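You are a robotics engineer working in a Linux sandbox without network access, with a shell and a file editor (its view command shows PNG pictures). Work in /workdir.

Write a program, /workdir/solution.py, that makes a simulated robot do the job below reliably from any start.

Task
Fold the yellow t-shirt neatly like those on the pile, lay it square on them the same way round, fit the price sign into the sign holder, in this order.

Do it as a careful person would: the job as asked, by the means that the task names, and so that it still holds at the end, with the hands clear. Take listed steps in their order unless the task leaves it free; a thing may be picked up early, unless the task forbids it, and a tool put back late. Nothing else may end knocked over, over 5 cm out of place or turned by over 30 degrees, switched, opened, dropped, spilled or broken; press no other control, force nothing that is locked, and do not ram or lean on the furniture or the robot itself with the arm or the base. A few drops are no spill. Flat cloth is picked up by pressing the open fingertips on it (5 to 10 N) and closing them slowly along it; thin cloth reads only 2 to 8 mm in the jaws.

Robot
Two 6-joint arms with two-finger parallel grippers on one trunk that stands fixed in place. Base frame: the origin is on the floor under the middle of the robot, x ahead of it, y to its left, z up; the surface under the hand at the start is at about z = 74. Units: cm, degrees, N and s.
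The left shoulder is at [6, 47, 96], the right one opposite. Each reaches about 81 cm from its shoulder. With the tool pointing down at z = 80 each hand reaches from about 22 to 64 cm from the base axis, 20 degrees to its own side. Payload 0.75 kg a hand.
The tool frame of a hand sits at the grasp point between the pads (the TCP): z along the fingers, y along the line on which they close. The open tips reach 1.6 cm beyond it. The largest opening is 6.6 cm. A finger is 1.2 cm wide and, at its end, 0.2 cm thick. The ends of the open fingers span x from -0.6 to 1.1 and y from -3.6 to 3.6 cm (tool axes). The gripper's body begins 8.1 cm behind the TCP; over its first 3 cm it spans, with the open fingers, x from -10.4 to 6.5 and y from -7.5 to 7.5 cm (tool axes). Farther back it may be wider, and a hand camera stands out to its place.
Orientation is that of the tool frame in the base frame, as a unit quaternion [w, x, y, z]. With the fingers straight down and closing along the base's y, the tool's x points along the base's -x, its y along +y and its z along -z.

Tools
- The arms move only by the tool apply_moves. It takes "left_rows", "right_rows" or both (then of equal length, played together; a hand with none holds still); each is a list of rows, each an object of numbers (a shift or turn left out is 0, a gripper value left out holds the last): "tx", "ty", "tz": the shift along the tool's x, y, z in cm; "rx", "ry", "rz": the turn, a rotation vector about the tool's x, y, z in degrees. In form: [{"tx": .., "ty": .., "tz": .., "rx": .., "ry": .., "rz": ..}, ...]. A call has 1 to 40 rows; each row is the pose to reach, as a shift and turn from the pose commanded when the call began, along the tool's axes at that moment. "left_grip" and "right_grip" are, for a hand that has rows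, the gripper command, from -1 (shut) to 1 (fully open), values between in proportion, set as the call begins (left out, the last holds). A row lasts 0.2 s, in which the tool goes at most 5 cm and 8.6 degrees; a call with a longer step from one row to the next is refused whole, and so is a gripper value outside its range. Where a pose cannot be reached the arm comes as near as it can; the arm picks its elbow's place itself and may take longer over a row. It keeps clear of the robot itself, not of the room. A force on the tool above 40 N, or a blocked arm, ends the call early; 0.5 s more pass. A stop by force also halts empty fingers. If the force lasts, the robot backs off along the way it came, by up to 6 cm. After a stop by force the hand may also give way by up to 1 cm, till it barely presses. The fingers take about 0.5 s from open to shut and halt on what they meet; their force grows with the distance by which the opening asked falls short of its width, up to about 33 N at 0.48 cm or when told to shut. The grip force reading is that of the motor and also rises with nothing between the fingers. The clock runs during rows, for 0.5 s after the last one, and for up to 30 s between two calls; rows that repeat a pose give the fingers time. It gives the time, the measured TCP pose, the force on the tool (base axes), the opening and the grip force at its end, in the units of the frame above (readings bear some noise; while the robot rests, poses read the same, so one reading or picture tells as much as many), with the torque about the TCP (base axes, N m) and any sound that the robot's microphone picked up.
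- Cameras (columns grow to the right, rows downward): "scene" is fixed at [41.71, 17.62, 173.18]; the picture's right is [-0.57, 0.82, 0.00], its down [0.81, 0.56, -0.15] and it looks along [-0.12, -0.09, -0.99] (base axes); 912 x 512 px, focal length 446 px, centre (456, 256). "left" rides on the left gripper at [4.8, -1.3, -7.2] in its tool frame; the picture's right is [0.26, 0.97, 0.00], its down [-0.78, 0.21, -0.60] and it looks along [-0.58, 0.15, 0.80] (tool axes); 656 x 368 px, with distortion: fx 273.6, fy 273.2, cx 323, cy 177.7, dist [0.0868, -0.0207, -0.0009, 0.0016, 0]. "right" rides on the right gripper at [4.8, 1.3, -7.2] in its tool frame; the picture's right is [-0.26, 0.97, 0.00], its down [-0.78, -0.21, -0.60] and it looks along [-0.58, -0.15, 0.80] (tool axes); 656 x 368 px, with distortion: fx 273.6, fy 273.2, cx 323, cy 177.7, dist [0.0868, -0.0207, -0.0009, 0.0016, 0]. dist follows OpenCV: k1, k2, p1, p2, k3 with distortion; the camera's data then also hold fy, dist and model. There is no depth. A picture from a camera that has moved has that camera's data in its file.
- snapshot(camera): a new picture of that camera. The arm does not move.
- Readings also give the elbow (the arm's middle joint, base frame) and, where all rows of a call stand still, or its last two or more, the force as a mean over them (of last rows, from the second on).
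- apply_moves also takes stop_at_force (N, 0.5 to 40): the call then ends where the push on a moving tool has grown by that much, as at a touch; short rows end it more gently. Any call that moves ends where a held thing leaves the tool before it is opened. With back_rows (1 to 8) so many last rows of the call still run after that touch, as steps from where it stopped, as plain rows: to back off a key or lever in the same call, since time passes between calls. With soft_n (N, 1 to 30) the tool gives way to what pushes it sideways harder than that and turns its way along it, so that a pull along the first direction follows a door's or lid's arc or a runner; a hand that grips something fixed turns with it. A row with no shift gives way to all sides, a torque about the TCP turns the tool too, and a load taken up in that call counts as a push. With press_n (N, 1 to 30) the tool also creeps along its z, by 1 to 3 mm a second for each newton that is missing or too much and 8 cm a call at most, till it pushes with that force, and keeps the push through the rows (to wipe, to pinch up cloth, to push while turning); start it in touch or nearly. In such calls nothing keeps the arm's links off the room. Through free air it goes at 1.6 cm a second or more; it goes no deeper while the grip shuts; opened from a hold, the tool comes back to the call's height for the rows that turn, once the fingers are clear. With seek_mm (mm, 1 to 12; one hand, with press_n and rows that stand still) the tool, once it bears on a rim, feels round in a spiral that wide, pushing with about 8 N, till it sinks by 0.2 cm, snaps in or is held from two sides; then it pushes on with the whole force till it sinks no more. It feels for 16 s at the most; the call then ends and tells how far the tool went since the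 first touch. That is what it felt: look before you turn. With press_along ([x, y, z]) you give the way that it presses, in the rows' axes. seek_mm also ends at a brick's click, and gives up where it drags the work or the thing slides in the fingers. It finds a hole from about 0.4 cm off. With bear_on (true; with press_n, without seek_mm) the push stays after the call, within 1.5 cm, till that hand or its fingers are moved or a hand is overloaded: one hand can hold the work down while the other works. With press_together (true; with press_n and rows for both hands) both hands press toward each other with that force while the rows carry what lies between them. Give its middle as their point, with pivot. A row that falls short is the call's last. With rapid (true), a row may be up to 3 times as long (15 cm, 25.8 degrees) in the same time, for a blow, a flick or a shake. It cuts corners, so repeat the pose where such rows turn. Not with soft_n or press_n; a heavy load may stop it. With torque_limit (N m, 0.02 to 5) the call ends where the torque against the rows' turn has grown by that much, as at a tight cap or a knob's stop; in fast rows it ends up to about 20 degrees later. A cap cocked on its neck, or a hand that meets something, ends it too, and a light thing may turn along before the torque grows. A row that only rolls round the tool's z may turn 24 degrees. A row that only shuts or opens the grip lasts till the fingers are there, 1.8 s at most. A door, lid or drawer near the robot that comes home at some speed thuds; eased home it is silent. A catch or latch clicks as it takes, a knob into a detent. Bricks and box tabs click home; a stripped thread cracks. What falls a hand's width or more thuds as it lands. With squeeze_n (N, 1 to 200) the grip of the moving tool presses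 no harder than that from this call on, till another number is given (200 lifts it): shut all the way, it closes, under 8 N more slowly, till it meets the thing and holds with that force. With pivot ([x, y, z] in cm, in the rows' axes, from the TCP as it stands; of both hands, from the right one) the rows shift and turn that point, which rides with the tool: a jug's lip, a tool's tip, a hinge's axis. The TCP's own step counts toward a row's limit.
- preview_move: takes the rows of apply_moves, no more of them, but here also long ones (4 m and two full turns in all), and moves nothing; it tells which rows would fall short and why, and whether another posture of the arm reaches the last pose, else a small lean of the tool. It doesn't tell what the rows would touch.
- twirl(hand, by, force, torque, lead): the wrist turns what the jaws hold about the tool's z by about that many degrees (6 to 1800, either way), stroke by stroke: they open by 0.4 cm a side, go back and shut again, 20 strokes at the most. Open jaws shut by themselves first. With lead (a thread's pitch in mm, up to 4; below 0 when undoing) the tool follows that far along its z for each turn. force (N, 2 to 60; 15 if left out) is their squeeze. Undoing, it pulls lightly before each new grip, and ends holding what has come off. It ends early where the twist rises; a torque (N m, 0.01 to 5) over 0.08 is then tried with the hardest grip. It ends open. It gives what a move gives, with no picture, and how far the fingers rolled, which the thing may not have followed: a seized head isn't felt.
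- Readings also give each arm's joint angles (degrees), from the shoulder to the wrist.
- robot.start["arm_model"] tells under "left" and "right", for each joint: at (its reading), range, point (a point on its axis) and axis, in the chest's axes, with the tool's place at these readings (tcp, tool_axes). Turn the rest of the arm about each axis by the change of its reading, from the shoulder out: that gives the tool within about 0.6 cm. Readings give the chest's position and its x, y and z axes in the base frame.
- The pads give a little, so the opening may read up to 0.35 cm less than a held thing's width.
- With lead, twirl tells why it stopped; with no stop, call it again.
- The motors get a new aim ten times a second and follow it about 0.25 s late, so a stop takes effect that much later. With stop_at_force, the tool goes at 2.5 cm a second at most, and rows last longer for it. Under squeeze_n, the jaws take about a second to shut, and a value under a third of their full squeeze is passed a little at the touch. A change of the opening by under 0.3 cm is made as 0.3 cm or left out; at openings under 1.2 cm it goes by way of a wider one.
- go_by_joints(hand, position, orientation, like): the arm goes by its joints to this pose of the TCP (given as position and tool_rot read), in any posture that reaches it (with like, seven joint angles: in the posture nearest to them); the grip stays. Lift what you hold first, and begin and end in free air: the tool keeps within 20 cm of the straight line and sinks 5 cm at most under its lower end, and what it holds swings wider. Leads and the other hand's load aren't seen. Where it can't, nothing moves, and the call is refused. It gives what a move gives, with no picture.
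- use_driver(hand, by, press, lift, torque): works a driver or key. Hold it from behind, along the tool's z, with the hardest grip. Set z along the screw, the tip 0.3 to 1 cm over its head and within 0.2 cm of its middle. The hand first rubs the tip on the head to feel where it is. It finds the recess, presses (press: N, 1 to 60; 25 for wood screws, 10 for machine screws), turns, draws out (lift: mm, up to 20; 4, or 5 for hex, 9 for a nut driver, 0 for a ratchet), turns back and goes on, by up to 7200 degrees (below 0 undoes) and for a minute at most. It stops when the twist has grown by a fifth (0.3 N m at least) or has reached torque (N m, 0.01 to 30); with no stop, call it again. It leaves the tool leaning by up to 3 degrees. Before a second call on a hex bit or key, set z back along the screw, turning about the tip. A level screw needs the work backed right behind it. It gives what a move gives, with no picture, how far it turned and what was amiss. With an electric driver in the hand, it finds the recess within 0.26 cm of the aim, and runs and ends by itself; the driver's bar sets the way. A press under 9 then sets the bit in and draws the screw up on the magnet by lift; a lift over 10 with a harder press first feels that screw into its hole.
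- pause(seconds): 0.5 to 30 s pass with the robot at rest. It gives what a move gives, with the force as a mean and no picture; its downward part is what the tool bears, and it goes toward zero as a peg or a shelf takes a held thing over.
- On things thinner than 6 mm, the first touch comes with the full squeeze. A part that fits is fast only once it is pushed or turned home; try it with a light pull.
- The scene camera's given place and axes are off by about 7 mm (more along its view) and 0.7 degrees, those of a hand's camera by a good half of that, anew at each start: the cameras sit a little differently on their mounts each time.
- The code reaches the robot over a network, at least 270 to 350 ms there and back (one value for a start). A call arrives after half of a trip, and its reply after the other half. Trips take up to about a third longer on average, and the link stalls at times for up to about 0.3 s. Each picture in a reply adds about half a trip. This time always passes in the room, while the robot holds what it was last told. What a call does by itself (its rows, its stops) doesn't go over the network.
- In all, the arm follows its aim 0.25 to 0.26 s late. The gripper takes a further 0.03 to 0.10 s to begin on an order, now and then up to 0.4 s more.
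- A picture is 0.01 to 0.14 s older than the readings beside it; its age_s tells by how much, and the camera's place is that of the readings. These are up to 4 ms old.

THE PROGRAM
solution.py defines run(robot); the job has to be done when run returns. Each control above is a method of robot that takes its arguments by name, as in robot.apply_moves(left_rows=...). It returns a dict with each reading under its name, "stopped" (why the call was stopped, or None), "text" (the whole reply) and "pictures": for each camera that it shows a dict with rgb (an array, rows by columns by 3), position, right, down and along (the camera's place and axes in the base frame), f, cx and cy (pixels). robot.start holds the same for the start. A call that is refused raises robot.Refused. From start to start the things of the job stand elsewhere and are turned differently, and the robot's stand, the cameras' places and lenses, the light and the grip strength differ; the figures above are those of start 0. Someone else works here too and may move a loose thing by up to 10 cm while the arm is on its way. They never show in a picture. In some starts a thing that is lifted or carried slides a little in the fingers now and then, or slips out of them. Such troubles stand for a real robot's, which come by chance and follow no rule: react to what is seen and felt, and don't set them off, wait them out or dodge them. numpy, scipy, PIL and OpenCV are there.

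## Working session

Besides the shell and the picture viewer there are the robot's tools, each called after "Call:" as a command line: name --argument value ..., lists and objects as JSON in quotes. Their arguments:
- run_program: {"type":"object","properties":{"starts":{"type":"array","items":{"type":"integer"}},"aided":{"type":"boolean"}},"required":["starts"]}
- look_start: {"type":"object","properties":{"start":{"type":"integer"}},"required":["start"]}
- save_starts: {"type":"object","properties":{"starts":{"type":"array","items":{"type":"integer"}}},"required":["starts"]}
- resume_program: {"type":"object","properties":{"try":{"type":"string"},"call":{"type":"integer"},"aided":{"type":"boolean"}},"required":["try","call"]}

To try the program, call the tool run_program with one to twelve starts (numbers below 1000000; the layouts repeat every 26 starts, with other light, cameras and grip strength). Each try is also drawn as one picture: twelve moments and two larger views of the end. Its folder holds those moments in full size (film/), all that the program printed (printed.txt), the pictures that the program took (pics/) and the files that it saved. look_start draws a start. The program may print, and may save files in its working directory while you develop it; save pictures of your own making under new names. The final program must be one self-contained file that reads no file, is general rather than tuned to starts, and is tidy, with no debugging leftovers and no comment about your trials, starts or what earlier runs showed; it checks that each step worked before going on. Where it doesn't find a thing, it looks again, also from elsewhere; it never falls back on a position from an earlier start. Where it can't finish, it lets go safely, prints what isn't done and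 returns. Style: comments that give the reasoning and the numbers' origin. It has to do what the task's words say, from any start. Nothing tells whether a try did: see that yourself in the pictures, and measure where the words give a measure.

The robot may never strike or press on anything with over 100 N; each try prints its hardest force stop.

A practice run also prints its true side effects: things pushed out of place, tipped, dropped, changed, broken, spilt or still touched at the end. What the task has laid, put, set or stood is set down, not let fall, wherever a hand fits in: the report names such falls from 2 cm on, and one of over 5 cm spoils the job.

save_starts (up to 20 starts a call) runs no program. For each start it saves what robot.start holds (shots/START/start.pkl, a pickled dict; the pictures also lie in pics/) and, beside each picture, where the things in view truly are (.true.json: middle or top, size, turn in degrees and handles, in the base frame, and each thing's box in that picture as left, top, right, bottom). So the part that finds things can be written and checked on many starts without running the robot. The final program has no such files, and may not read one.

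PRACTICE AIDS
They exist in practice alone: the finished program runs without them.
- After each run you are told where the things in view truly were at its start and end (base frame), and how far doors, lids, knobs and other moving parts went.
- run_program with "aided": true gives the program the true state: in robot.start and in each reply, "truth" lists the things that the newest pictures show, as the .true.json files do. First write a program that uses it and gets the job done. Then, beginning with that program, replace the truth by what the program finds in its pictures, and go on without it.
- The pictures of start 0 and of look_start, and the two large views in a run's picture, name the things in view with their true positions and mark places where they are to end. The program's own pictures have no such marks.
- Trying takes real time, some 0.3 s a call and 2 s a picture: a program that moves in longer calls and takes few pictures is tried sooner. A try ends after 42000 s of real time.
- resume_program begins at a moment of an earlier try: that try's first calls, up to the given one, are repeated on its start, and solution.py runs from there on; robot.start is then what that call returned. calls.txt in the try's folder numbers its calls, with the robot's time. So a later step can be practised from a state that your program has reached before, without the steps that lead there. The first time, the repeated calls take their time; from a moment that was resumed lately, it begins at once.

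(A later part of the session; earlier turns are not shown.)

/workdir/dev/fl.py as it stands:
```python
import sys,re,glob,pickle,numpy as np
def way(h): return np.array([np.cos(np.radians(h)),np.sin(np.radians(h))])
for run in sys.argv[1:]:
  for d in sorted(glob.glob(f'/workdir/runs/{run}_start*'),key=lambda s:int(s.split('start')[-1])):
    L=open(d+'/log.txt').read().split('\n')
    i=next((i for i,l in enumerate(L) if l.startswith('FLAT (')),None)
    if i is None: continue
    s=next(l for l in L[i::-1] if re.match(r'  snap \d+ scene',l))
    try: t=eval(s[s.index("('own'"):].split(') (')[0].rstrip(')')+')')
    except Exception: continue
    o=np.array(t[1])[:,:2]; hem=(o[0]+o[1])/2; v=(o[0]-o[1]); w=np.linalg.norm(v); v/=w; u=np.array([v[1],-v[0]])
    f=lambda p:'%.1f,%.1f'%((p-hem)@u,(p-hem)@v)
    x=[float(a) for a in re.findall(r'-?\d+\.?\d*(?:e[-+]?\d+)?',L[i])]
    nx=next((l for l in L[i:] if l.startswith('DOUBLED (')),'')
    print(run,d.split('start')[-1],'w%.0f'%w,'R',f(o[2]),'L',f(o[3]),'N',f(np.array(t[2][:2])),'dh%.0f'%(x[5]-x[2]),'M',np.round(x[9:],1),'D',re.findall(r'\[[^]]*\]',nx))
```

Call:
run_program --starts '[53,55,77,70,75,65,57,60,69,72,63,73]' --aided true

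```text
start 53: the program ran to its end; ended at 327 s after 167 calls; force stops 0; side effects: none; picture: runs/034_start53/film.png
truly, at the start (base frame, cm): yellow t-shirt middle [54.6, 22.5, 77.2], its own corners (two of the hem, then the upper outer ends) [[46.5, 24.6, 74.2], [53.6, 23.4, 74.2], [54.7, 11.1, 74.1], [52.4, 31.6, 74.1]], the middle of its top edge [60.6, 17.1, 74.5], 19% lying open; price sign middle [40.5, -13.0, 76.5], turned -100.0 degrees; sign holder top [38.5, -4.0, 74.6], turned -90.0 degrees; folded yellow t-shirt middle [57.2, -1.8, 77.1], turned -76.0 degrees; folded yellow t-shirt middle [57.1, -0.9, 75.0], turned -78.0 degrees; lacquer tin middle [46.0, -31.0, 77.1], turned 0.0 degrees; lacquer tin middle [47.0, -41.0, 77.1], turned 0.0 degrees
truly, at the end (base frame, cm): yellow t-shirt middle [65.5, -4.4, 79.8], its own corners (two of the hem, then the upper outer ends) [[70.3, 3.6, 75.1], [75.0, -2.2, 75.6], [61.0, -14.3, 74.1], [69.2, 2.2, 78.8]], the middle of its top edge [69.0, -2.7, 85.0], 19% lying open; price sign middle [38.4, -4.1, 77.1], turned -90.0 degrees; sign holder top [38.5, -4.0, 74.6], turned -90.0 degrees; lacquer tin middle [45.5, -51.0, 77.1], turned 0.0 degrees; striped napkin middle [50.9, 66.3, 76.5], its own corners [[43.0, 67.8, 74.1], [47.0, 60.0, 74.2], [46.5, 57.3, 74.1], [61.0, 70.6, 75.0]], 19% lying open; lacquer tin middle [47.0, -41.0, 77.1], turned 0.0 degrees
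the arms do not get through with the shirt

start 55: the program ran to its end; ended at 386 s after 204 calls; force stops 0; side effects: none; picture: runs/034_start55/film.png
truly, at the start (base frame, cm): yellow t-shirt middle [61.9, 24.0, 77.2], its own corners (two of the hem, then the upper outer ends) [[53.6, 24.7, 74.2], [60.8, 24.7, 74.2], [63.8, 12.8, 74.1], [58.3, 32.6, 74.1]], the middle of its top edge [68.7, 19.6, 74.5], 19% lying open; price sign middle [35.1, -24.3, 76.5], turned -67.0 degrees; sign holder top [38.5, -14.0, 74.6], turned -90.0 degrees; folded yellow t-shirt middle [55.4, -16.3, 77.1], turned -72.0 degrees; folded yellow t-shirt middle [55.2, -15.6, 75.0], turned -75.0 degrees; lacquer tin middle [46.0, -41.0, 77.1], turned 0.0 degrees
truly, at the end (base frame, cm): yellow t-shirt middle [55.6, -8.3, 77.3], its own corners (two of the hem, then the upper outer ends) [[57.2, 9.6, 74.2], [67.8, -13.0, 74.2], [52.1, -28.8, 75.2], [50.2, 8.0, 75.0]], the middle of its top edge [65.5, -8.8, 79.3], 46% lying open; price sign middle [38.4, -14.1, 77.1], turned -90.0 degrees; lacquer tin middle [45.5, -61.0, 77.1], turned 0.0 degrees; lacquer tin middle [47.0, -51.0, 77.1], turned 0.0 degrees; striped napkin middle [50.9, 56.3, 76.5], its own corners [[43.0, 57.8, 74.1], [47.0, 50.0, 74.2], [46.5, 47.3, 74.1], [61.0, 60.6, 75.0]], 19% lying open; lacquer tin middle [46.0, -41.0, 77.1], turned 0.0 degrees
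the shirt does not lie neatly doubled

start 77: the program ran to its end; ended at 777 s after 416 calls; force stops 0; side effects: fair pile was pushed out of place; picture: runs/034_start77/film.png
truly, at the start (base frame, cm): yellow t-shirt middle [57.1, 24.5, 77.2], its own corners (two of the hem, then the upper outer ends) [[48.9, 25.7, 74.2], [56.0, 25.3, 74.2], [58.5, 13.2, 74.1], [54.0, 33.3, 74.1]], the middle of its top edge [63.7, 19.8, 74.5], 19% lying open; price sign middle [46.6, -17.8, 76.5], turned -70.0 degrees; sign holder top [43.5, -4.0, 74.6], turned -90.0 degrees; lacquer tin middle [51.0, -31.0, 77.1], turned 0.0 degrees; folded yellow t-shirt middle [64.4, -1.7, 77.1], turned -67.0 degrees; folded yellow t-shirt middle [64.1, -1.5, 75.0], turned -70.0 degrees; lacquer tin middle [52.0, -41.0, 77.1], turned 0.0 degrees
truly, at the end (base frame, cm): yellow t-shirt middle [54.8, -4.2, 79.5], its own corners (two of the hem, then the upper outer ends) [[56.1, -13.9, 77.0], [44.1, -5.2, 74.9], [60.4, -3.4, 79.2], [56.2, -5.6, 79.1]], the middle of its top edge [67.9, -3.9, 80.8], 34% lying open; price sign middle [37.3, -16.3, 76.5], turned -89.0 degrees; sign holder top [43.5, -4.0, 74.6], turned -90.0 degrees; lacquer tin middle [50.5, -51.0, 77.1], turned 0.0 degrees; striped napkin middle [55.9, 66.3, 76.5], its own corners [[48.1, 67.8, 74.1], [52.1, 60.0, 74.2], [51.5, 57.2, 74.1], [66.1, 70.6, 75.0]], 19% lying open; lacquer tin middle [52.0, -41.0, 77.1], turned 0.0 degrees
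the pile cannot be pushed home
EXC Trouble('the sign does not go into the slot')

start 70: the program ran to its end; ended at 491 s after 258 calls; force stops 0; side effects: none; picture: runs/034_start70/film.png
truly, at the start (base frame, cm): yellow t-shirt middle [56.0, 39.6, 77.2], its own corners (two of the hem, then the upper outer ends) [[47.8, 38.0, 74.2], [54.7, 40.0, 74.2], [61.0, 29.4, 74.1], [50.0, 46.9, 74.1]], the middle of its top edge [63.8, 37.4, 74.5], 19% lying open; price sign middle [50.3, -12.2, 76.5], turned -67.0 degrees; sign holder top [43.5, 1.0, 74.6], turned -90.0 degrees; lacquer tin middle [51.0, -26.0, 77.1], turned 0.0 degrees; lacquer tin middle [52.0, -36.0, 77.1], turned 0.0 degrees; folded yellow t-shirt middle [65.9, 6.9, 77.1], turned -109.0 degrees; folded yellow t-shirt middle [65.7, 7.5, 75.0], turned -112.0 degrees
truly, at the end (base frame, cm): yellow t-shirt middle [61.7, 6.7, 79.9], its own corners (two of the hem, then the upper outer ends) [[59.4, 0.6, 78.3], [52.3, 4.8, 77.7], [64.9, 9.1, 78.8], [64.6, 2.3, 78.2]], the middle of its top edge [75.4, 3.6, 78.3], 23% lying open; price sign middle [43.4, 0.9, 77.1], turned -90.0 degrees; sign holder top [43.5, 1.0, 74.6], turned -90.0 degrees; lacquer tin middle [50.5, -46.0, 77.1], turned 0.0 degrees; striped napkin middle [55.9, 71.3, 76.5], its own corners [[48.0, 72.8, 74.1], [52.0, 65.0, 74.2], [51.5, 62.3, 74.1], [66.0, 75.6, 75.0]], 19% lying open

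start 75: the program ran to its end; ended at 426 s after 215 calls; force stops 0; side effects: none; picture: runs/034_start75/film.png
truly, at the start (base frame, cm): yellow t-shirt middle [57.9, 29.6, 77.2], its own corners (two of the hem, then the upper outer ends) [[49.6, 29.2, 74.2], [56.7, 30.1, 74.2], [61.4, 18.7, 74.1], [53.1, 37.7, 74.1]], the middle of its top edge [65.3, 26.2, 74.5], 19% lying open; price sign middle [46.4, -18.3, 76.5], turned -68.0 degrees; sign holder top [43.5, -9.0, 74.6], turned -90.0 degrees
truly, at the end (base frame, cm): yellow t-shirt middle [61.1, -8.9, 79.7], its own corners (two of the hem, then the upper outer ends) [[71.1, -11.1, 78.3], [68.1, -7.9, 79.2], [62.3, -6.7, 79.9], [60.1, -12.1, 78.8]], the middle of its top edge [71.6, -9.6, 78.9], 27% lying open; price sign middle [43.4, -9.2, 77.1], turned -90.0 degrees; sign holder top [43.5, -9.0, 74.6], turned -90.0 degrees; lacquer tin middle [50.5, -56.0, 77.1], turned 0.0 degrees; striped napkin middle [55.9, 61.3, 76.5], its own corners [[48.1, 62.8, 74.1], [52.0, 55.0, 74.2], [51.5, 52.2, 74.1], [66.1, 65.6, 75.0]], 19% lying open; lacquer tin middle [52.0, -46.0, 77.1], turned 0.0 degrees

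start 65: the program ran to its end; ended at 416 s after 226 calls; force stops 1, the hardest at 40 N; side effects: none; picture: runs/034_start65/film.png
truly, at the start (base frame, cm): yellow t-shirt middle [61.2, 29.7, 77.2], its own corners (two of the hem, then the upper outer ends) [[52.8, 30.2, 74.2], [60.0, 30.4, 74.2], [63.5, 18.6, 74.1], [57.3, 38.2, 74.1]], the middle of its top edge [68.2, 25.6, 74.5], 19% lying open; price sign middle [45.5, -14.4, 76.5], turned -102.0 degrees; sign holder top [38.5, -4.0, 74.6], turned -90.0 degrees; lacquer tin middle [46.0, -31.0, 77.1], turned 0.0 degrees; folded yellow t-shirt middle [59.1, 3.4, 77.1], turned -116.0 degrees; folded yellow t-shirt middle [59.0, 4.3, 75.0], turned -119.0 degrees; lacquer tin middle [47.0, -41.0, 77.1], turned 0.0 degrees
truly, at the end (base frame, cm): yellow t-shirt middle [54.6, 0.8, 79.6], its own corners (two of the hem, then the upper outer ends) [[47.5, -7.7, 76.2], [44.1, 1.8, 74.2], [58.0, -1.0, 80.9], [58.1, -2.5, 78.3]], the middle of its top edge [68.2, -1.9, 79.2], 28% lying open; price sign middle [38.4, -4.1, 77.1], turned -91.0 degrees; sign holder top [38.5, -4.0, 74.6], turned -90.0 degrees; lacquer tin middle [45.5, -51.0, 77.1], turned 0.0 degrees; striped napkin middle [50.9, 66.3, 76.5], its own corners [[43.0, 67.8, 74.1], [47.0, 60.0, 74.2], [46.5, 57.3, 74.1], [61.0, 70.6, 75.0]], 19% lying open; lacquer tin middle [47.0, -41.0, 77.1], turned 0.0 degrees

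start 57: the program ran to its end; ended at 424 s after 232 calls; force stops 1, the hardest at 88 N; side effects: none; picture: runs/034_start57/film.png
truly, at the start (base frame, cm): yellow t-shirt middle [53.8, 39.2, 77.2], its own corners (two of the hem, then the upper outer ends) [[46.8, 34.7, 74.2], [52.4, 39.1, 74.2], [62.2, 31.6, 74.1], [45.6, 43.8, 74.1]], the middle of its top edge [61.9, 40.0, 74.5], 19% lying open; price sign middle [45.0, -11.0, 76.5], turned -122.0 degrees; sign holder top [38.5, 1.0, 74.6], turned -90.0 degrees; folded yellow t-shirt middle [58.0, 4.3, 77.1], turned -89.0 degrees; folded yellow t-shirt middle [57.8, 4.6, 75.0], turned -92.0 degrees; lacquer tin middle [46.0, -26.0, 77.1], turned 0.0 degrees; lacquer tin middle [47.0, -36.0, 77.1], turned 0.0 degrees
truly, at the end (base frame, cm): yellow t-shirt middle [57.4, 2.4, 79.8], its own corners (two of the hem, then the upper outer ends) [[66.4, -0.4, 78.3], [67.2, 0.7, 78.6], [55.2, 3.8, 80.7], [57.2, 1.6, 79.0]], the middle of its top edge [67.6, 1.2, 79.9], 25% lying open; price sign middle [38.6, 1.0, 77.1], turned -90.0 degrees; sign holder top [38.5, 1.0, 74.6], turned -90.0 degrees; lacquer tin middle [45.5, -46.0, 77.1], turned 0.0 degrees; striped napkin middle [50.9, 71.3, 76.5], its own corners [[43.1, 72.8, 74.1], [47.1, 65.0, 74.2], [46.5, 62.2, 74.1], [61.1, 75.6, 75.0]], 19% lying open

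start 60: the program ran to its end; ended at 395 s after 215 calls; force stops 0; side effects: none; picture: runs/034_start60/film.png
truly, at the start (base frame, cm): yellow t-shirt middle [55.2, 25.8, 77.2], its own corners (two of the hem, then the upper outer ends) [[47.1, 23.6, 74.2], [53.9, 26.1, 74.2], [60.9, 15.9, 74.1], [48.8, 32.7, 74.1]], the middle of its top edge [63.1, 24.0, 74.5], 19% lying open; price sign middle [31.2, -22.5, 76.5], turned -103.0 degrees; sign holder top [33.5, -14.0, 74.6], turned -90.0 degrees; folded yellow t-shirt middle [50.3, -16.3, 77.1], turned -74.0 degrees; folded yellow t-shirt middle [50.1, -15.5, 75.0], turned -77.0 degrees; striped napkin middle [45.9, 56.3, 76.5], its own corners [[38.0, 57.8, 74.1], [42.0, 50.0, 74.2], [41.5, 47.3, 74.1], [56.0, 60.6, 75.0]], 19% lying open; cinnamon tin middle [65.0, 45.0, 76.3], turned -90.0 degrees
truly, at the end (base frame, cm): yellow t-shirt middle [48.9, -17.7, 79.4], its own corners (two of the hem, then the upper outer ends) [[58.6, -14.1, 78.3], [57.9, -18.9, 78.3], [49.7, -16.5, 78.2], [46.8, -17.1, 78.3]], the middle of its top edge [58.8, -14.9, 79.2], 30% lying open; price sign middle [33.4, -14.1, 77.1], turned -90.0 degrees; sign holder top [33.5, -14.0, 74.6], turned -90.0 degrees; lacquer tin middle [40.5, -61.0, 77.1], turned 0.0 degrees; lacquer tin middle [42.0, -51.0, 77.1], turned 0.0 degrees; striped napkin middle [45.9, 56.3, 76.5], its own corners [[38.0, 57.8, 74.1], [42.0, 50.0, 74.2], [41.5, 47.3, 74.1], [56.0, 60.6, 75.0]], 19% lying open; lacquer tin middle [41.0, -41.0, 77.1], turned 0.0 degrees

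start 69: the program ran to its end; ended at 424 s after 230 calls; force stops 0; side effects: none; picture: runs/034_start69/film.png
truly, at the start (base frame, cm): yellow t-shirt middle [64.7, 35.3, 77.2], its own corners (two of the hem, then the upper outer ends) [[57.7, 30.7, 74.2], [63.3, 35.1, 74.2], [73.1, 27.6, 74.1], [56.5, 39.8, 74.1]], the middle of its top edge [72.8, 36.0, 74.5], 19% lying open; price sign middle [47.5, -8.1, 76.5], turned -71.0 degrees; sign holder top [43.5, -4.0, 74.6], turned -90.0 degrees; lacquer tin middle [51.0, -31.0, 77.1], turned 0.0 degrees; folded yellow t-shirt middle [65.8, -3.7, 77.1], turned -95.0 degrees; folded yellow t-shirt middle [65.6, -3.9, 75.0], turned -98.0 degrees
truly, at the end (base frame, cm): yellow t-shirt middle [63.1, -4.7, 79.7], its own corners (two of the hem, then the upper outer ends) [[71.6, -7.0, 78.3], [72.1, -10.0, 78.3], [67.0, -4.6, 80.1], [60.8, -6.4, 78.2]], the middle of its top edge [74.2, -6.2, 78.7], 28% lying open; price sign middle [43.4, -4.1, 77.1], turned -90.0 degrees; lacquer tin middle [50.5, -51.0, 77.1], turned 0.0 degrees; striped napkin middle [55.9, 66.3, 76.5], its own corners [[48.0, 67.8, 74.1], [52.0, 60.0, 74.2], [51.5, 57.3, 74.1], [66.0, 70.6, 75.0]], 19% lying open; lacquer tin middle [52.0, -41.0, 77.1], turned 0.0 degrees

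start 72: the program ran to its end; ended at 331 s after 182 calls; force stops 0; side effects: none; picture: runs/034_start72/film.png
truly, at the start (base frame, cm): yellow t-shirt middle [58.6, 23.7, 77.2], its own corners (two of the hem, then the upper outer ends) [[50.3, 24.7, 74.2], [57.5, 24.4, 74.2], [60.2, 12.4, 74.1], [55.3, 32.4, 74.1]], the middle of its top edge [65.3, 19.0, 74.5], 20% lying open; price sign middle [40.7, -16.9, 76.5], turned -94.0 degrees; sign holder top [33.5, -9.0, 74.6], turned -90.0 degrees; lacquer tin middle [41.0, -36.0, 77.1], turned 0.0 degrees; folded yellow t-shirt middle [64.8, -2.3, 77.1], turned -73.0 degrees; folded yellow t-shirt middle [64.6, -1.6, 75.0], turned -76.0 degrees
truly, at the end (base frame, cm): yellow t-shirt middle [63.5, -5.5, 79.5], its own corners (two of the hem, then the upper outer ends) [[70.6, -6.7, 78.3], [74.5, -5.3, 78.3], [66.9, -2.8, 79.0], [60.1, -8.0, 78.9]], the middle of its top edge [73.9, -3.0, 79.0], 24% lying open; price sign middle [33.4, -9.1, 77.1], turned -90.0 degrees; sign holder top [33.5, -9.0, 74.6], turned -90.0 degrees; lacquer tin middle [40.5, -56.0, 77.1], turned 0.0 degrees; striped napkin middle [45.9, 61.3, 76.5], its own corners [[38.0, 62.8, 74.1], [42.0, 55.0, 74.2], [41.5, 52.3, 74.1], [56.0, 65.6, 75.0]], 19% lying open; lacquer tin middle [42.0, -46.0, 77.1], turned 0.0 degrees

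start 63: the program ran to its end; ended at 343 s after 177 calls; force stops 0; side effects: none; picture: runs/034_start63/film.png
truly, at the start (base frame, cm): yellow t-shirt middle [52.9, 33.3, 77.2], its own corners (two of the hem, then the upper outer ends) [[45.1, 30.4, 74.2], [51.6, 33.5, 74.2], [59.6, 24.1, 74.1], [45.9, 39.5, 74.1]], the middle of its top edge [61.0, 32.4, 74.5], 19% lying open; price sign middle [38.1, -16.8, 76.5], turned -93.0 degrees; sign holder top [38.5, -4.0, 74.6], turned -90.0 degrees; folded yellow t-shirt middle [57.9, -4.1, 77.1], turned -88.0 degrees; folded yellow t-shirt middle [57.7, -3.7, 75.0], turned -91.0 degrees; lacquer tin middle [46.0, -31.0, 77.1], turned 0.0 degrees; lacquer tin middle [47.0, -41.0, 77.1], turned 0.0 degrees
truly, at the end (base frame, cm): yellow t-shirt middle [56.2, -4.4, 80.2], its own corners (two of the hem, then the upper outer ends) [[65.0, -7.3, 78.3], [63.7, -1.9, 79.7], [59.3, -3.8, 80.5], [57.5, -3.6, 78.5]], the middle of its top edge [67.4, -5.1, 78.6], 23% lying open; price sign middle [38.4, -4.2, 77.1], turned -90.0 degrees; sign holder top [38.5, -4.0, 74.6], turned -90.0 degrees; lacquer tin middle [45.5, -51.0, 77.1], turned 0.0 degrees; striped napkin middle [50.9, 66.3, 76.5], its own corners [[43.1, 67.8, 74.1], [47.1, 60.0, 74.2], [46.5, 57.2, 74.1], [61.1, 70.6, 75.0]], 19% lying open; lacquer tin middle [47.0, -41.0, 77.1], turned 0.0 degrees

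start 73: the program ran to its end; ended at 422 s after 234 calls; force stops 0; side effects: none; picture: runs/034_start73/film.png
truly, at the start (base frame, cm): yellow t-shirt middle [55.0, 35.1, 77.2], its own corners (two of the hem, then the upper outer ends) [[46.8, 33.4, 74.2], [53.7, 35.5, 74.2], [60.1, 25.0, 74.1], [49.0, 42.3, 74.1]], the middle of its top edge [62.8, 32.9, 74.5], 19% lying open; price sign middle [38.9, -13.5, 76.5], turned -66.0 degrees; sign holder top [38.5, -4.0, 74.6], turned -90.0 degrees; folded yellow t-shirt middle [57.0, -1.8, 77.1], turned -102.0 degrees; folded yellow t-shirt middle [56.9, -1.8, 75.0], turned -105.0 degrees; lacquer tin middle [46.0, -31.0, 77.1], turned 0.0 degrees; lacquer tin middle [47.0, -41.0, 77.1], turned 0.0 degrees
truly, at the end (base frame, cm): yellow t-shirt middle [52.4, 0.9, 78.7], its own corners (two of the hem, then the upper outer ends) [[48.0, -4.0, 76.3], [43.5, -1.5, 75.8], [60.5, 3.0, 78.7], [56.1, -3.5, 78.3]], the middle of its top edge [67.9, -0.1, 78.3], 29% lying open; price sign middle [38.4, -4.2, 77.1], turned -90.0 degrees; lacquer tin middle [45.5, -51.0, 77.1], turned 0.0 degrees; striped napkin middle [50.9, 66.3, 76.5], its own corners [[43.1, 67.8, 74.1], [47.1, 60.0, 74.2], [46.5, 57.2, 74.1], [61.1, 70.6, 75.0]], 19% lying open; lacquer tin middle [47.0, -41.0, 77.1], turned 0.0 degrees
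```

```bash
cd /workdir; for n in 53 55 77 70 75 65 57 60 69 72 63 73; do echo "== $n $(grep ^MODE runs/034_start$n/log.txt)"; grep -E "^HANG" runs/034_start$n/log.txt | cut -c6-; done; python3 dev/fl.py 034
```

```text
== 53 MODE False (10, 18)
first lag -1.3 1,17,-28 -1,-11,-26 -1,-22,1 3,23,-3 1,4,-6
10 lag -1.2 1,19,-27 -1,-10,-27 -1,-22,0 2,23,-2 1,4,-6
18 lag -1.3 1,19,-27 -1,-10,-27 -1,-22,0 2,23,-2 1,4,-6
== 55 MODE False (10, 18)
first lag -0.3 1,19,-27 -1,-10,-26 -1,-22,1 1,22,-1 1,2,-8
10 lag -0.6 1,20,-26 -1,-9,-27 -1,-22,0 1,21,0 2,3,-8
18 lag -0.6 1,20,-26 -1,-9,-27 -1,-22,0 1,22,0 2,3,-8
== 77 MODE True (10, 18)
first lag -0.8 2,17,-27 -3,-11,-29 -1,-22,-1 1,21,2 2,1,-8
10 lag -0.3 1,16,-28 -3,-13,-28 -1,-23,0 0,22,1 2,1,-8
18 lag -0.4 1,16,-28 -3,-13,-28 -1,-23,0 0,22,1 2,1,-8
== 70 MODE True (10, 18)
first lag -0.5 0,14,-32 -2,-14,-31 -1,-22,-1 2,23,2 1,0,-10
10 lag -0.1 1,13,-33 -2,-16,-30 -1,-22,0 1,23,1 1,-1,-10
18 lag -0.2 0,13,-33 -2,-16,-31 -1,-22,0 1,23,1 1,-1,-10
== 75 MODE False (18, 26)
first lag -0.1 1,14,-31 -1,-15,-28 -1,-23,1 0,21,-1 4,2,-5
18 lag -0.2 2,16,-30 -1,-13,-30 -1,-23,0 0,21,0 4,2,-5
26 lag -0.5 2,17,-30 -2,-13,-30 -1,-22,0 0,21,0 4,2,-5
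== 65 MODE False (18, 26)
first lag 0.7 0,15,-32 -1,-15,-31 -1,-22,0 1,22,-2 3,-1,-11
18 lag 0.1 0,17,-31 -2,-13,-32 -1,-22,-1 1,22,-1 2,-1,-12
26 lag 0.2 0,17,-31 -2,-13,-32 -1,-22,-1 1,22,-1 2,-1,-12
== 57 MODE True (18, 26)
first lag -1.3 1,14,-26 -2,-15,-26 -2,-21,-1 1,22,2 2,0,-7
18 lag -0.5 1,12,-27 -3,-16,-25 -2,-21,0 1,22,1 1,0,-7
26 lag -0.4 1,13,-27 -4,-16,-25 -2,-21,0 1,22,1 1,0,-7
== 60 MODE False (18, 26)
first lag -0.8 -2,18,-27 0,-9,-27 -1,-22,0 0,23,-2 2,4,-9
18 lag -0.8 -2,19,-27 -1,-9,-28 0,-22,0 0,22,-2 2,4,-9
26 lag -0.9 -3,19,-27 -1,-8,-28 0,-22,-1 0,22,-1 2,4,-9
== 69 MODE True (18, 26)
first lag -1.3 2,19,-29 -2,-9,-31 0,-22,-2 1,22,1 2,3,-8
18 lag -0.6 2,18,-30 -2,-11,-31 -1,-22,-1 1,22,0 2,3,-8
26 lag -0.7 2,18,-30 -2,-11,-31 0,-22,-1 1,22,0 2,3,-8
== 72 MODE True (18, 26)
first lag -1.2 2,17,-29 0,-11,-31 0,-22,-2 1,21,1 5,0,-11
18 lag -0.5 2,16,-30 0,-13,-30 -1,-23,0 2,22,0 5,-1,-11
26 lag -0.5 1,16,-30 -1,-13,-30 -1,-22,0 1,22,0 4,-1,-11
== 63 MODE False (10, 18)
first lag 0.1 1,14,-30 -1,-15,-27 -1,-23,0 1,23,-1 1,1,-7
10 lag -0.5 1,16,-30 -2,-13,-29 -1,-23,-1 1,22,1 1,1,-7
18 lag -0.4 2,16,-30 -2,-14,-29 -1,-23,0 1,22,0 1,1,-7
== 73 MODE True (10, 18)
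first lag -0.8 1,16,-29 -3,-13,-30 -2,-22,-1 1,22,0 2,-2,-10
10 lag -0.3 0,15,-31 -3,-14,-30 -1,-23,0 1,22,-1 2,-2,-10
18 lag -0.2 0,15,-30 -3,-14,-30 -1,-23,0 1,22,-1 2,-2,-10
034 53 w31 R 22.2,-19.6 L 27.9,16.8 N 26.9,-2.3 dh-3 M [] D ['[-3.88  0.39]']
034 55 w32 R 22.3,-19.1 L 27.7,19.0 N 22.5,-2.4 dh8 M [] D ['[3.18 4.46]']
034 57 w30 R 22.3,-22.1 L 28.7,19.8 N 20.6,-1.5 dh1 M [24.9 -0.1 26.1  1.6] D ['[-1.97 -0.9 ]']
034 60 w30 R 30.3,-17.5 L 26.5,16.2 N 21.0,0.1 dh6 M [25.9  3.7 26.9  4.8] D ['[-2.77  1.48]']
034 63 w31 R 29.0,-23.7 L 29.9,20.8 N 25.7,0.0 dh-7 M [25.7 -0.  26.4  1.4] D ['[-2.05 -0.2 ]']
034 65 w31 R 31.4,-23.5 L 29.7,23.0 N 24.5,-1.4 dh-4 M [26.2  1.  27.4  2.7] D ['[-1.1   1.08]']
034 69 w29 R 30.4,-22.3 L 29.7,21.2 N 25.2,1.0 dh-5 M [25.8  1.4 26.5  2.9] D ['[-0.61  1.19]']
034 70 w24 R 22.9,-31.0 L 34.0,15.5 N 20.4,-6.4 dh4 M [26.6 -1.  27.7  0.8] D ['[-0.63 -2.01]']
034 72 w31 R 27.0,-21.3 L 28.6,22.3 N 24.6,-1.2 dh-3 M [25.8  2.1 27.   3.9] D ['[-1.33  2.16]']
034 73 w30 R 30.0,-23.9 L 30.0,21.6 N 23.6,-2.0 dh-2 M [26.2  0.7 27.3  2.4] D ['[0.01 1.58]']
034 75 w29 R 31.2,-23.6 L 30.3,23.1 N 29.9,-0.2 dh-6 M [26.   0.9 26.8  2.6] D ['[-2.58  1.05]']
034 77 w29 R 27.9,-22.8 L 28.3,21.9 N 23.8,-0.7 dh-4 M [25.6  1.4 26.9  3.1] D ['[-0.62  1.79]']
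```

```bash
cd /workdir && for n in 53 55 77 70 75 65 57 60 69 72 63 73; do echo "== $n"; grep -E "^GRIP" runs/034_start$n/log.txt | sed "s/[(),']//g; s/\[//; s/\]//; s/GRIP //; s/ight//; s/eft//" | tr '\n' '|'; echo; done; grep -h -B2 -A1 "force" runs/034_start{57,65}/log.txt | cut -c1-300 | head -12
```

```text
== 53
l 0.4 4.3 R4 0.4 4.8 R3 0.4 4.8 1.26 0.1 R2 0.26 28.7|r 0.32 6.5 R3 0.32 6.7 0.64 1.3 R1 0.24 26.6|l 0.32 29.2|r 0.32 29.0|r 0.42 10.2 0.52 3.2 R6 0.32 29.1|l 0.0 22.5|r 0.42 10.6 0.7 1.3 R1 0.32 26.7|l 0.0 21.7|l 0.18 29.0|
== 55
l 0.43 33.1|r 0.32 9.1 0.43 0.7 R6 0.29 32.6|l 0.4 33.2|l 0.25 6.8 1.33 0.1 R2 0.18 32.6|r 0.22 32.7|
== 77
l 0.22 30.8|l 0.52 7.2 1.26 0.1 R2 0.52 6.5 R4 0.52 6.5 0.67 0.0 R6 0.33 31.0|r 0.44 5.1 R4 0.44 4.9 0.52 0.9 R6 0.33 30.9|l 0.44 9.2 R4 0.44 9.2 0.7 0.6 R1 0.3 28.8|r 0.52 3.7 0.81 0.0 R1 0.33 22.5|r 0.33 8.5 0.67 1.6 0.26 28.7 R5 0.26 29.2|l 0.18 30.5|r 0.37 8.6 0.7 0.3 0.3 27.8 R5 0.3 28.2|
== 70
l 0.3 21.9|l 0.43 5.3 1.29 0.1 R2 0.49 2.8 R3 0.49 3.0 R4 0.49 2.8 0.59 0.0 R6 0.33 21.9|r 0.4 4.3 1.29 0.0 R2 0.3 21.9|l 0.33 4.0 0.63 0.0 0.23 20.9 R5 0.23 21.4|r 0.43 2.6 0.69 0.2 0.33 19.9 R5 0.33 19.9|r 0.46 3.3 1.42 0.1 R2 0.4 4.5 R4 0.4 3.8 0.46 1.1 R6 0.26 21.9|l 0.49 5.7 0.79 0.4 R1 0.33 16.7|r 0.43 7.2 0.82 1.0 R1 0.36 21.9|
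== 75
l 0.4 5.3 1.25 0.1 R2 0.3 32.8|r 0.26 33.5|l 0.4 5.3 1.29 0.1 R2 0.23 32.8|r 0.49 4.3 1.29 0.0 R2 0.46 2.9 R3 0.46 3.5 0.53 0.5 R6 0.26 33.2|r 0.4 33.0|l 0.36 33.3|
== 65
l 0.39 5.8 0.74 0.0 R1 0.31 23.1|r 0.36 3.0 0.55 0.2 R6 0.25 27.1|l 0.53 4.5 0.63 1.1 R6 0.33 27.0|r 0.33 8.7 1.3 0.0 R2 0.36 4.2 0.7 0.1 0.28 23.8 R5 0.28 24.2|r 0.51 6.2 1.28 0.0 R2 0.41 7.4 0.49 1.7 R6 0.29 26.9|l 0.25 8.0 0.49 0.6 R1 0.19 26.8|r 0.44 7.4 R4 0.44 7.2 0.81 0.1 R1 0.32 19.0|
== 57
l 0.48 21.2|l 0.43 4.0 0.48 1.1 R6 0.34 21.0|r 0.43 21.2|l 0.43 5.3 0.53 1.2 R6 0.31 20.9|r 0.41 20.9|r 0.67 6.9 1.3 0.0 R2 0.6 9.5 0.89 0.6 0.48 20.7 R5 0.48 20.6|l 0.53 3.7 0.79 0.1 0.31 20.7 R5 0.31 20.6|
== 60
l 0.43 8.7 0.7 1.5 0.34 30.6 R5 0.34 30.8|r 0.35 4.9 1.23 0.0 R2 0.34 6.8 0.66 0.0 0.26 30.6 R5 0.26 31.0|l 0.32 3.6 0.66 0.5 R1 0.22 31.5|l 0.34 10.2 0.5 0.3 R6 0.27 32.8|r 0.0 25.3|r 0.0 25.6|r 0.18 33.5|r 0.54 7.7 0.67 0.8 R6 0.38 33.1|l 0.5 6.2 0.83 1.4 R1 0.32 32.7|
== 69
l 0.28 32.9|r 0.17 33.0|l 0.3 32.5|r 0.45 9.3 0.72 0.2 R1 0.33 28.7|r 0.5 6.2 R4 0.5 6.1 R3 0.5 5.8 1.27 0.7 R2 0.47 3.6 0.75 0.4 R1 0.33 27.2|l 0.35 9.3 0.68 0.0 0.25 30.2 R5 0.25 30.4|r 0.6 8.9 1.3 0.7 R2 0.47 32.8|
== 72
l 0.34 8.1 0.65 0.0 R1 0.29 24.6|r 0.36 3.9 0.62 0.1 R1 0.29 25.6|l 0.44 6.9 1.27 0.1 R2 0.31 24.9|r 0.31 25.0|r 0.42 25.3|l 0.57 5.2 0.91 0.5 R1 0.39 25.0|
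== 63
l 0.24 32.9|r 0.41 9.3 R4 0.41 10.0 0.41 11.1 R1 0.41 11.8 1.3 0.0 R2 0.43 7.7 R3 0.43 7.8|l 0.42 10.4 0.5 2.3 R6 0.29 33.0|r 0.41 6.4 0.7 0.0 R1 0.31 29.6|r 0.41 9.8 0.36 12.6 0.34 25.9 R5 0.34 26.3|l 0.48 8.7 R4 0.48 8.8 1.32 0.0 R2 0.39 4.9 0.69 0.2 R1 0.29 30.6|r 0.38 33.4|
== 73
l 0.43 3.7 0.49 0.6 R6 0.3 25.5|r 0.38 4.4 R3 0.38 4.1 1.27 0.0 R2 0.3 25.3|l 0.41 6.3 R4 0.41 6.5 1.27 0.2 R2 0.3 25.2|r 0.49 5.3 0.78 0.0 0.35 20.2 R5 0.35 20.2|r 0.46 6.0 0.76 0.8 R1 0.32 21.1|l 0.38 25.2|r 0.49 8.6 R3 0.35 25.2|
[220 straddle t=405.9 w=3177] r [38.1  0.1 81. ] e[-1.9  1.4  1.3] F[ 0 -6 19] o4.51 g0.8 q[ 51   5  75 -41] 
[221 straddle t=407.1 w=3178] r [38.4  0.1 80.8] e[-1.4  2.1  2.6] F[ 5  0 34] o4.56 g0.8 q[ 53   5  71 -41] 
[222 straddle t=408.4 w=3179] r [37.2 -0.8 77.8] e[-2.1  1.8  1. ] F[-3 -4  1] o4.51 g0.1 q[ 57   5  69 -41] ['stopped in row 2 (right hand): the force on the tool passed its limit at 88 N (the readings are from after the stop); the commanded pose is now the me']
[223 sign_is_upright t=410.1 w=3180] r [38.3 -1.1 78.1] e[ 1.1 -0.3  0.4] F[6 2 2] o1.51 g2.9 q[ 56   4  69 -42] 
--
GRIP left [(0.39, 5.8), (0.74, 0.0), ('R1', 0.31, 23.1)]
[74 pinch t=136.2 w=534] r [40.5 14.8 76.2] e[-0.2 -0.1 -0. ] F[-4 -8  8] o3.98 g0.9 q[ 48  31  26 -40] 
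[75 pinch t=137.3 w=548] r [40.1 15.  76.2] e[-0.4  0.2  0. ] F[-1 -2  0] o1.69 g0.2 q[ 47  32  26 -41] ['stopped in row 1 (right hand): the force on the tool passed its limit at 40 N (the readings are from after the stop); the commanded pose is now the me']
[76 pinch t=138.9 w=569] r [40.1 15.  76.2] e[0.  0.  0.3] F[1 0 0] o0.36 g3.0 q[ 47  32  26 -40] 
```

```bash
cd /workdir; ls; wc -l src/*.py; cat mk.sh
```

```text
dev
mk.sh
pics
runs
shots
solution.py
src
start0
view
   59 src/dev.py
  114 src/p1.py
  287 src/p2.py
  411 src/p3.py
  233 src/p4.py
  418 src/p5.py
  164 src/p6.py
 1686 total
#!/bin/sh
cd /workdir; cat src/p1.py src/p2.py src/p3.py src/p4.py src/p5.py src/p6.py src/dev.py dev/$1.py > solution.py
```

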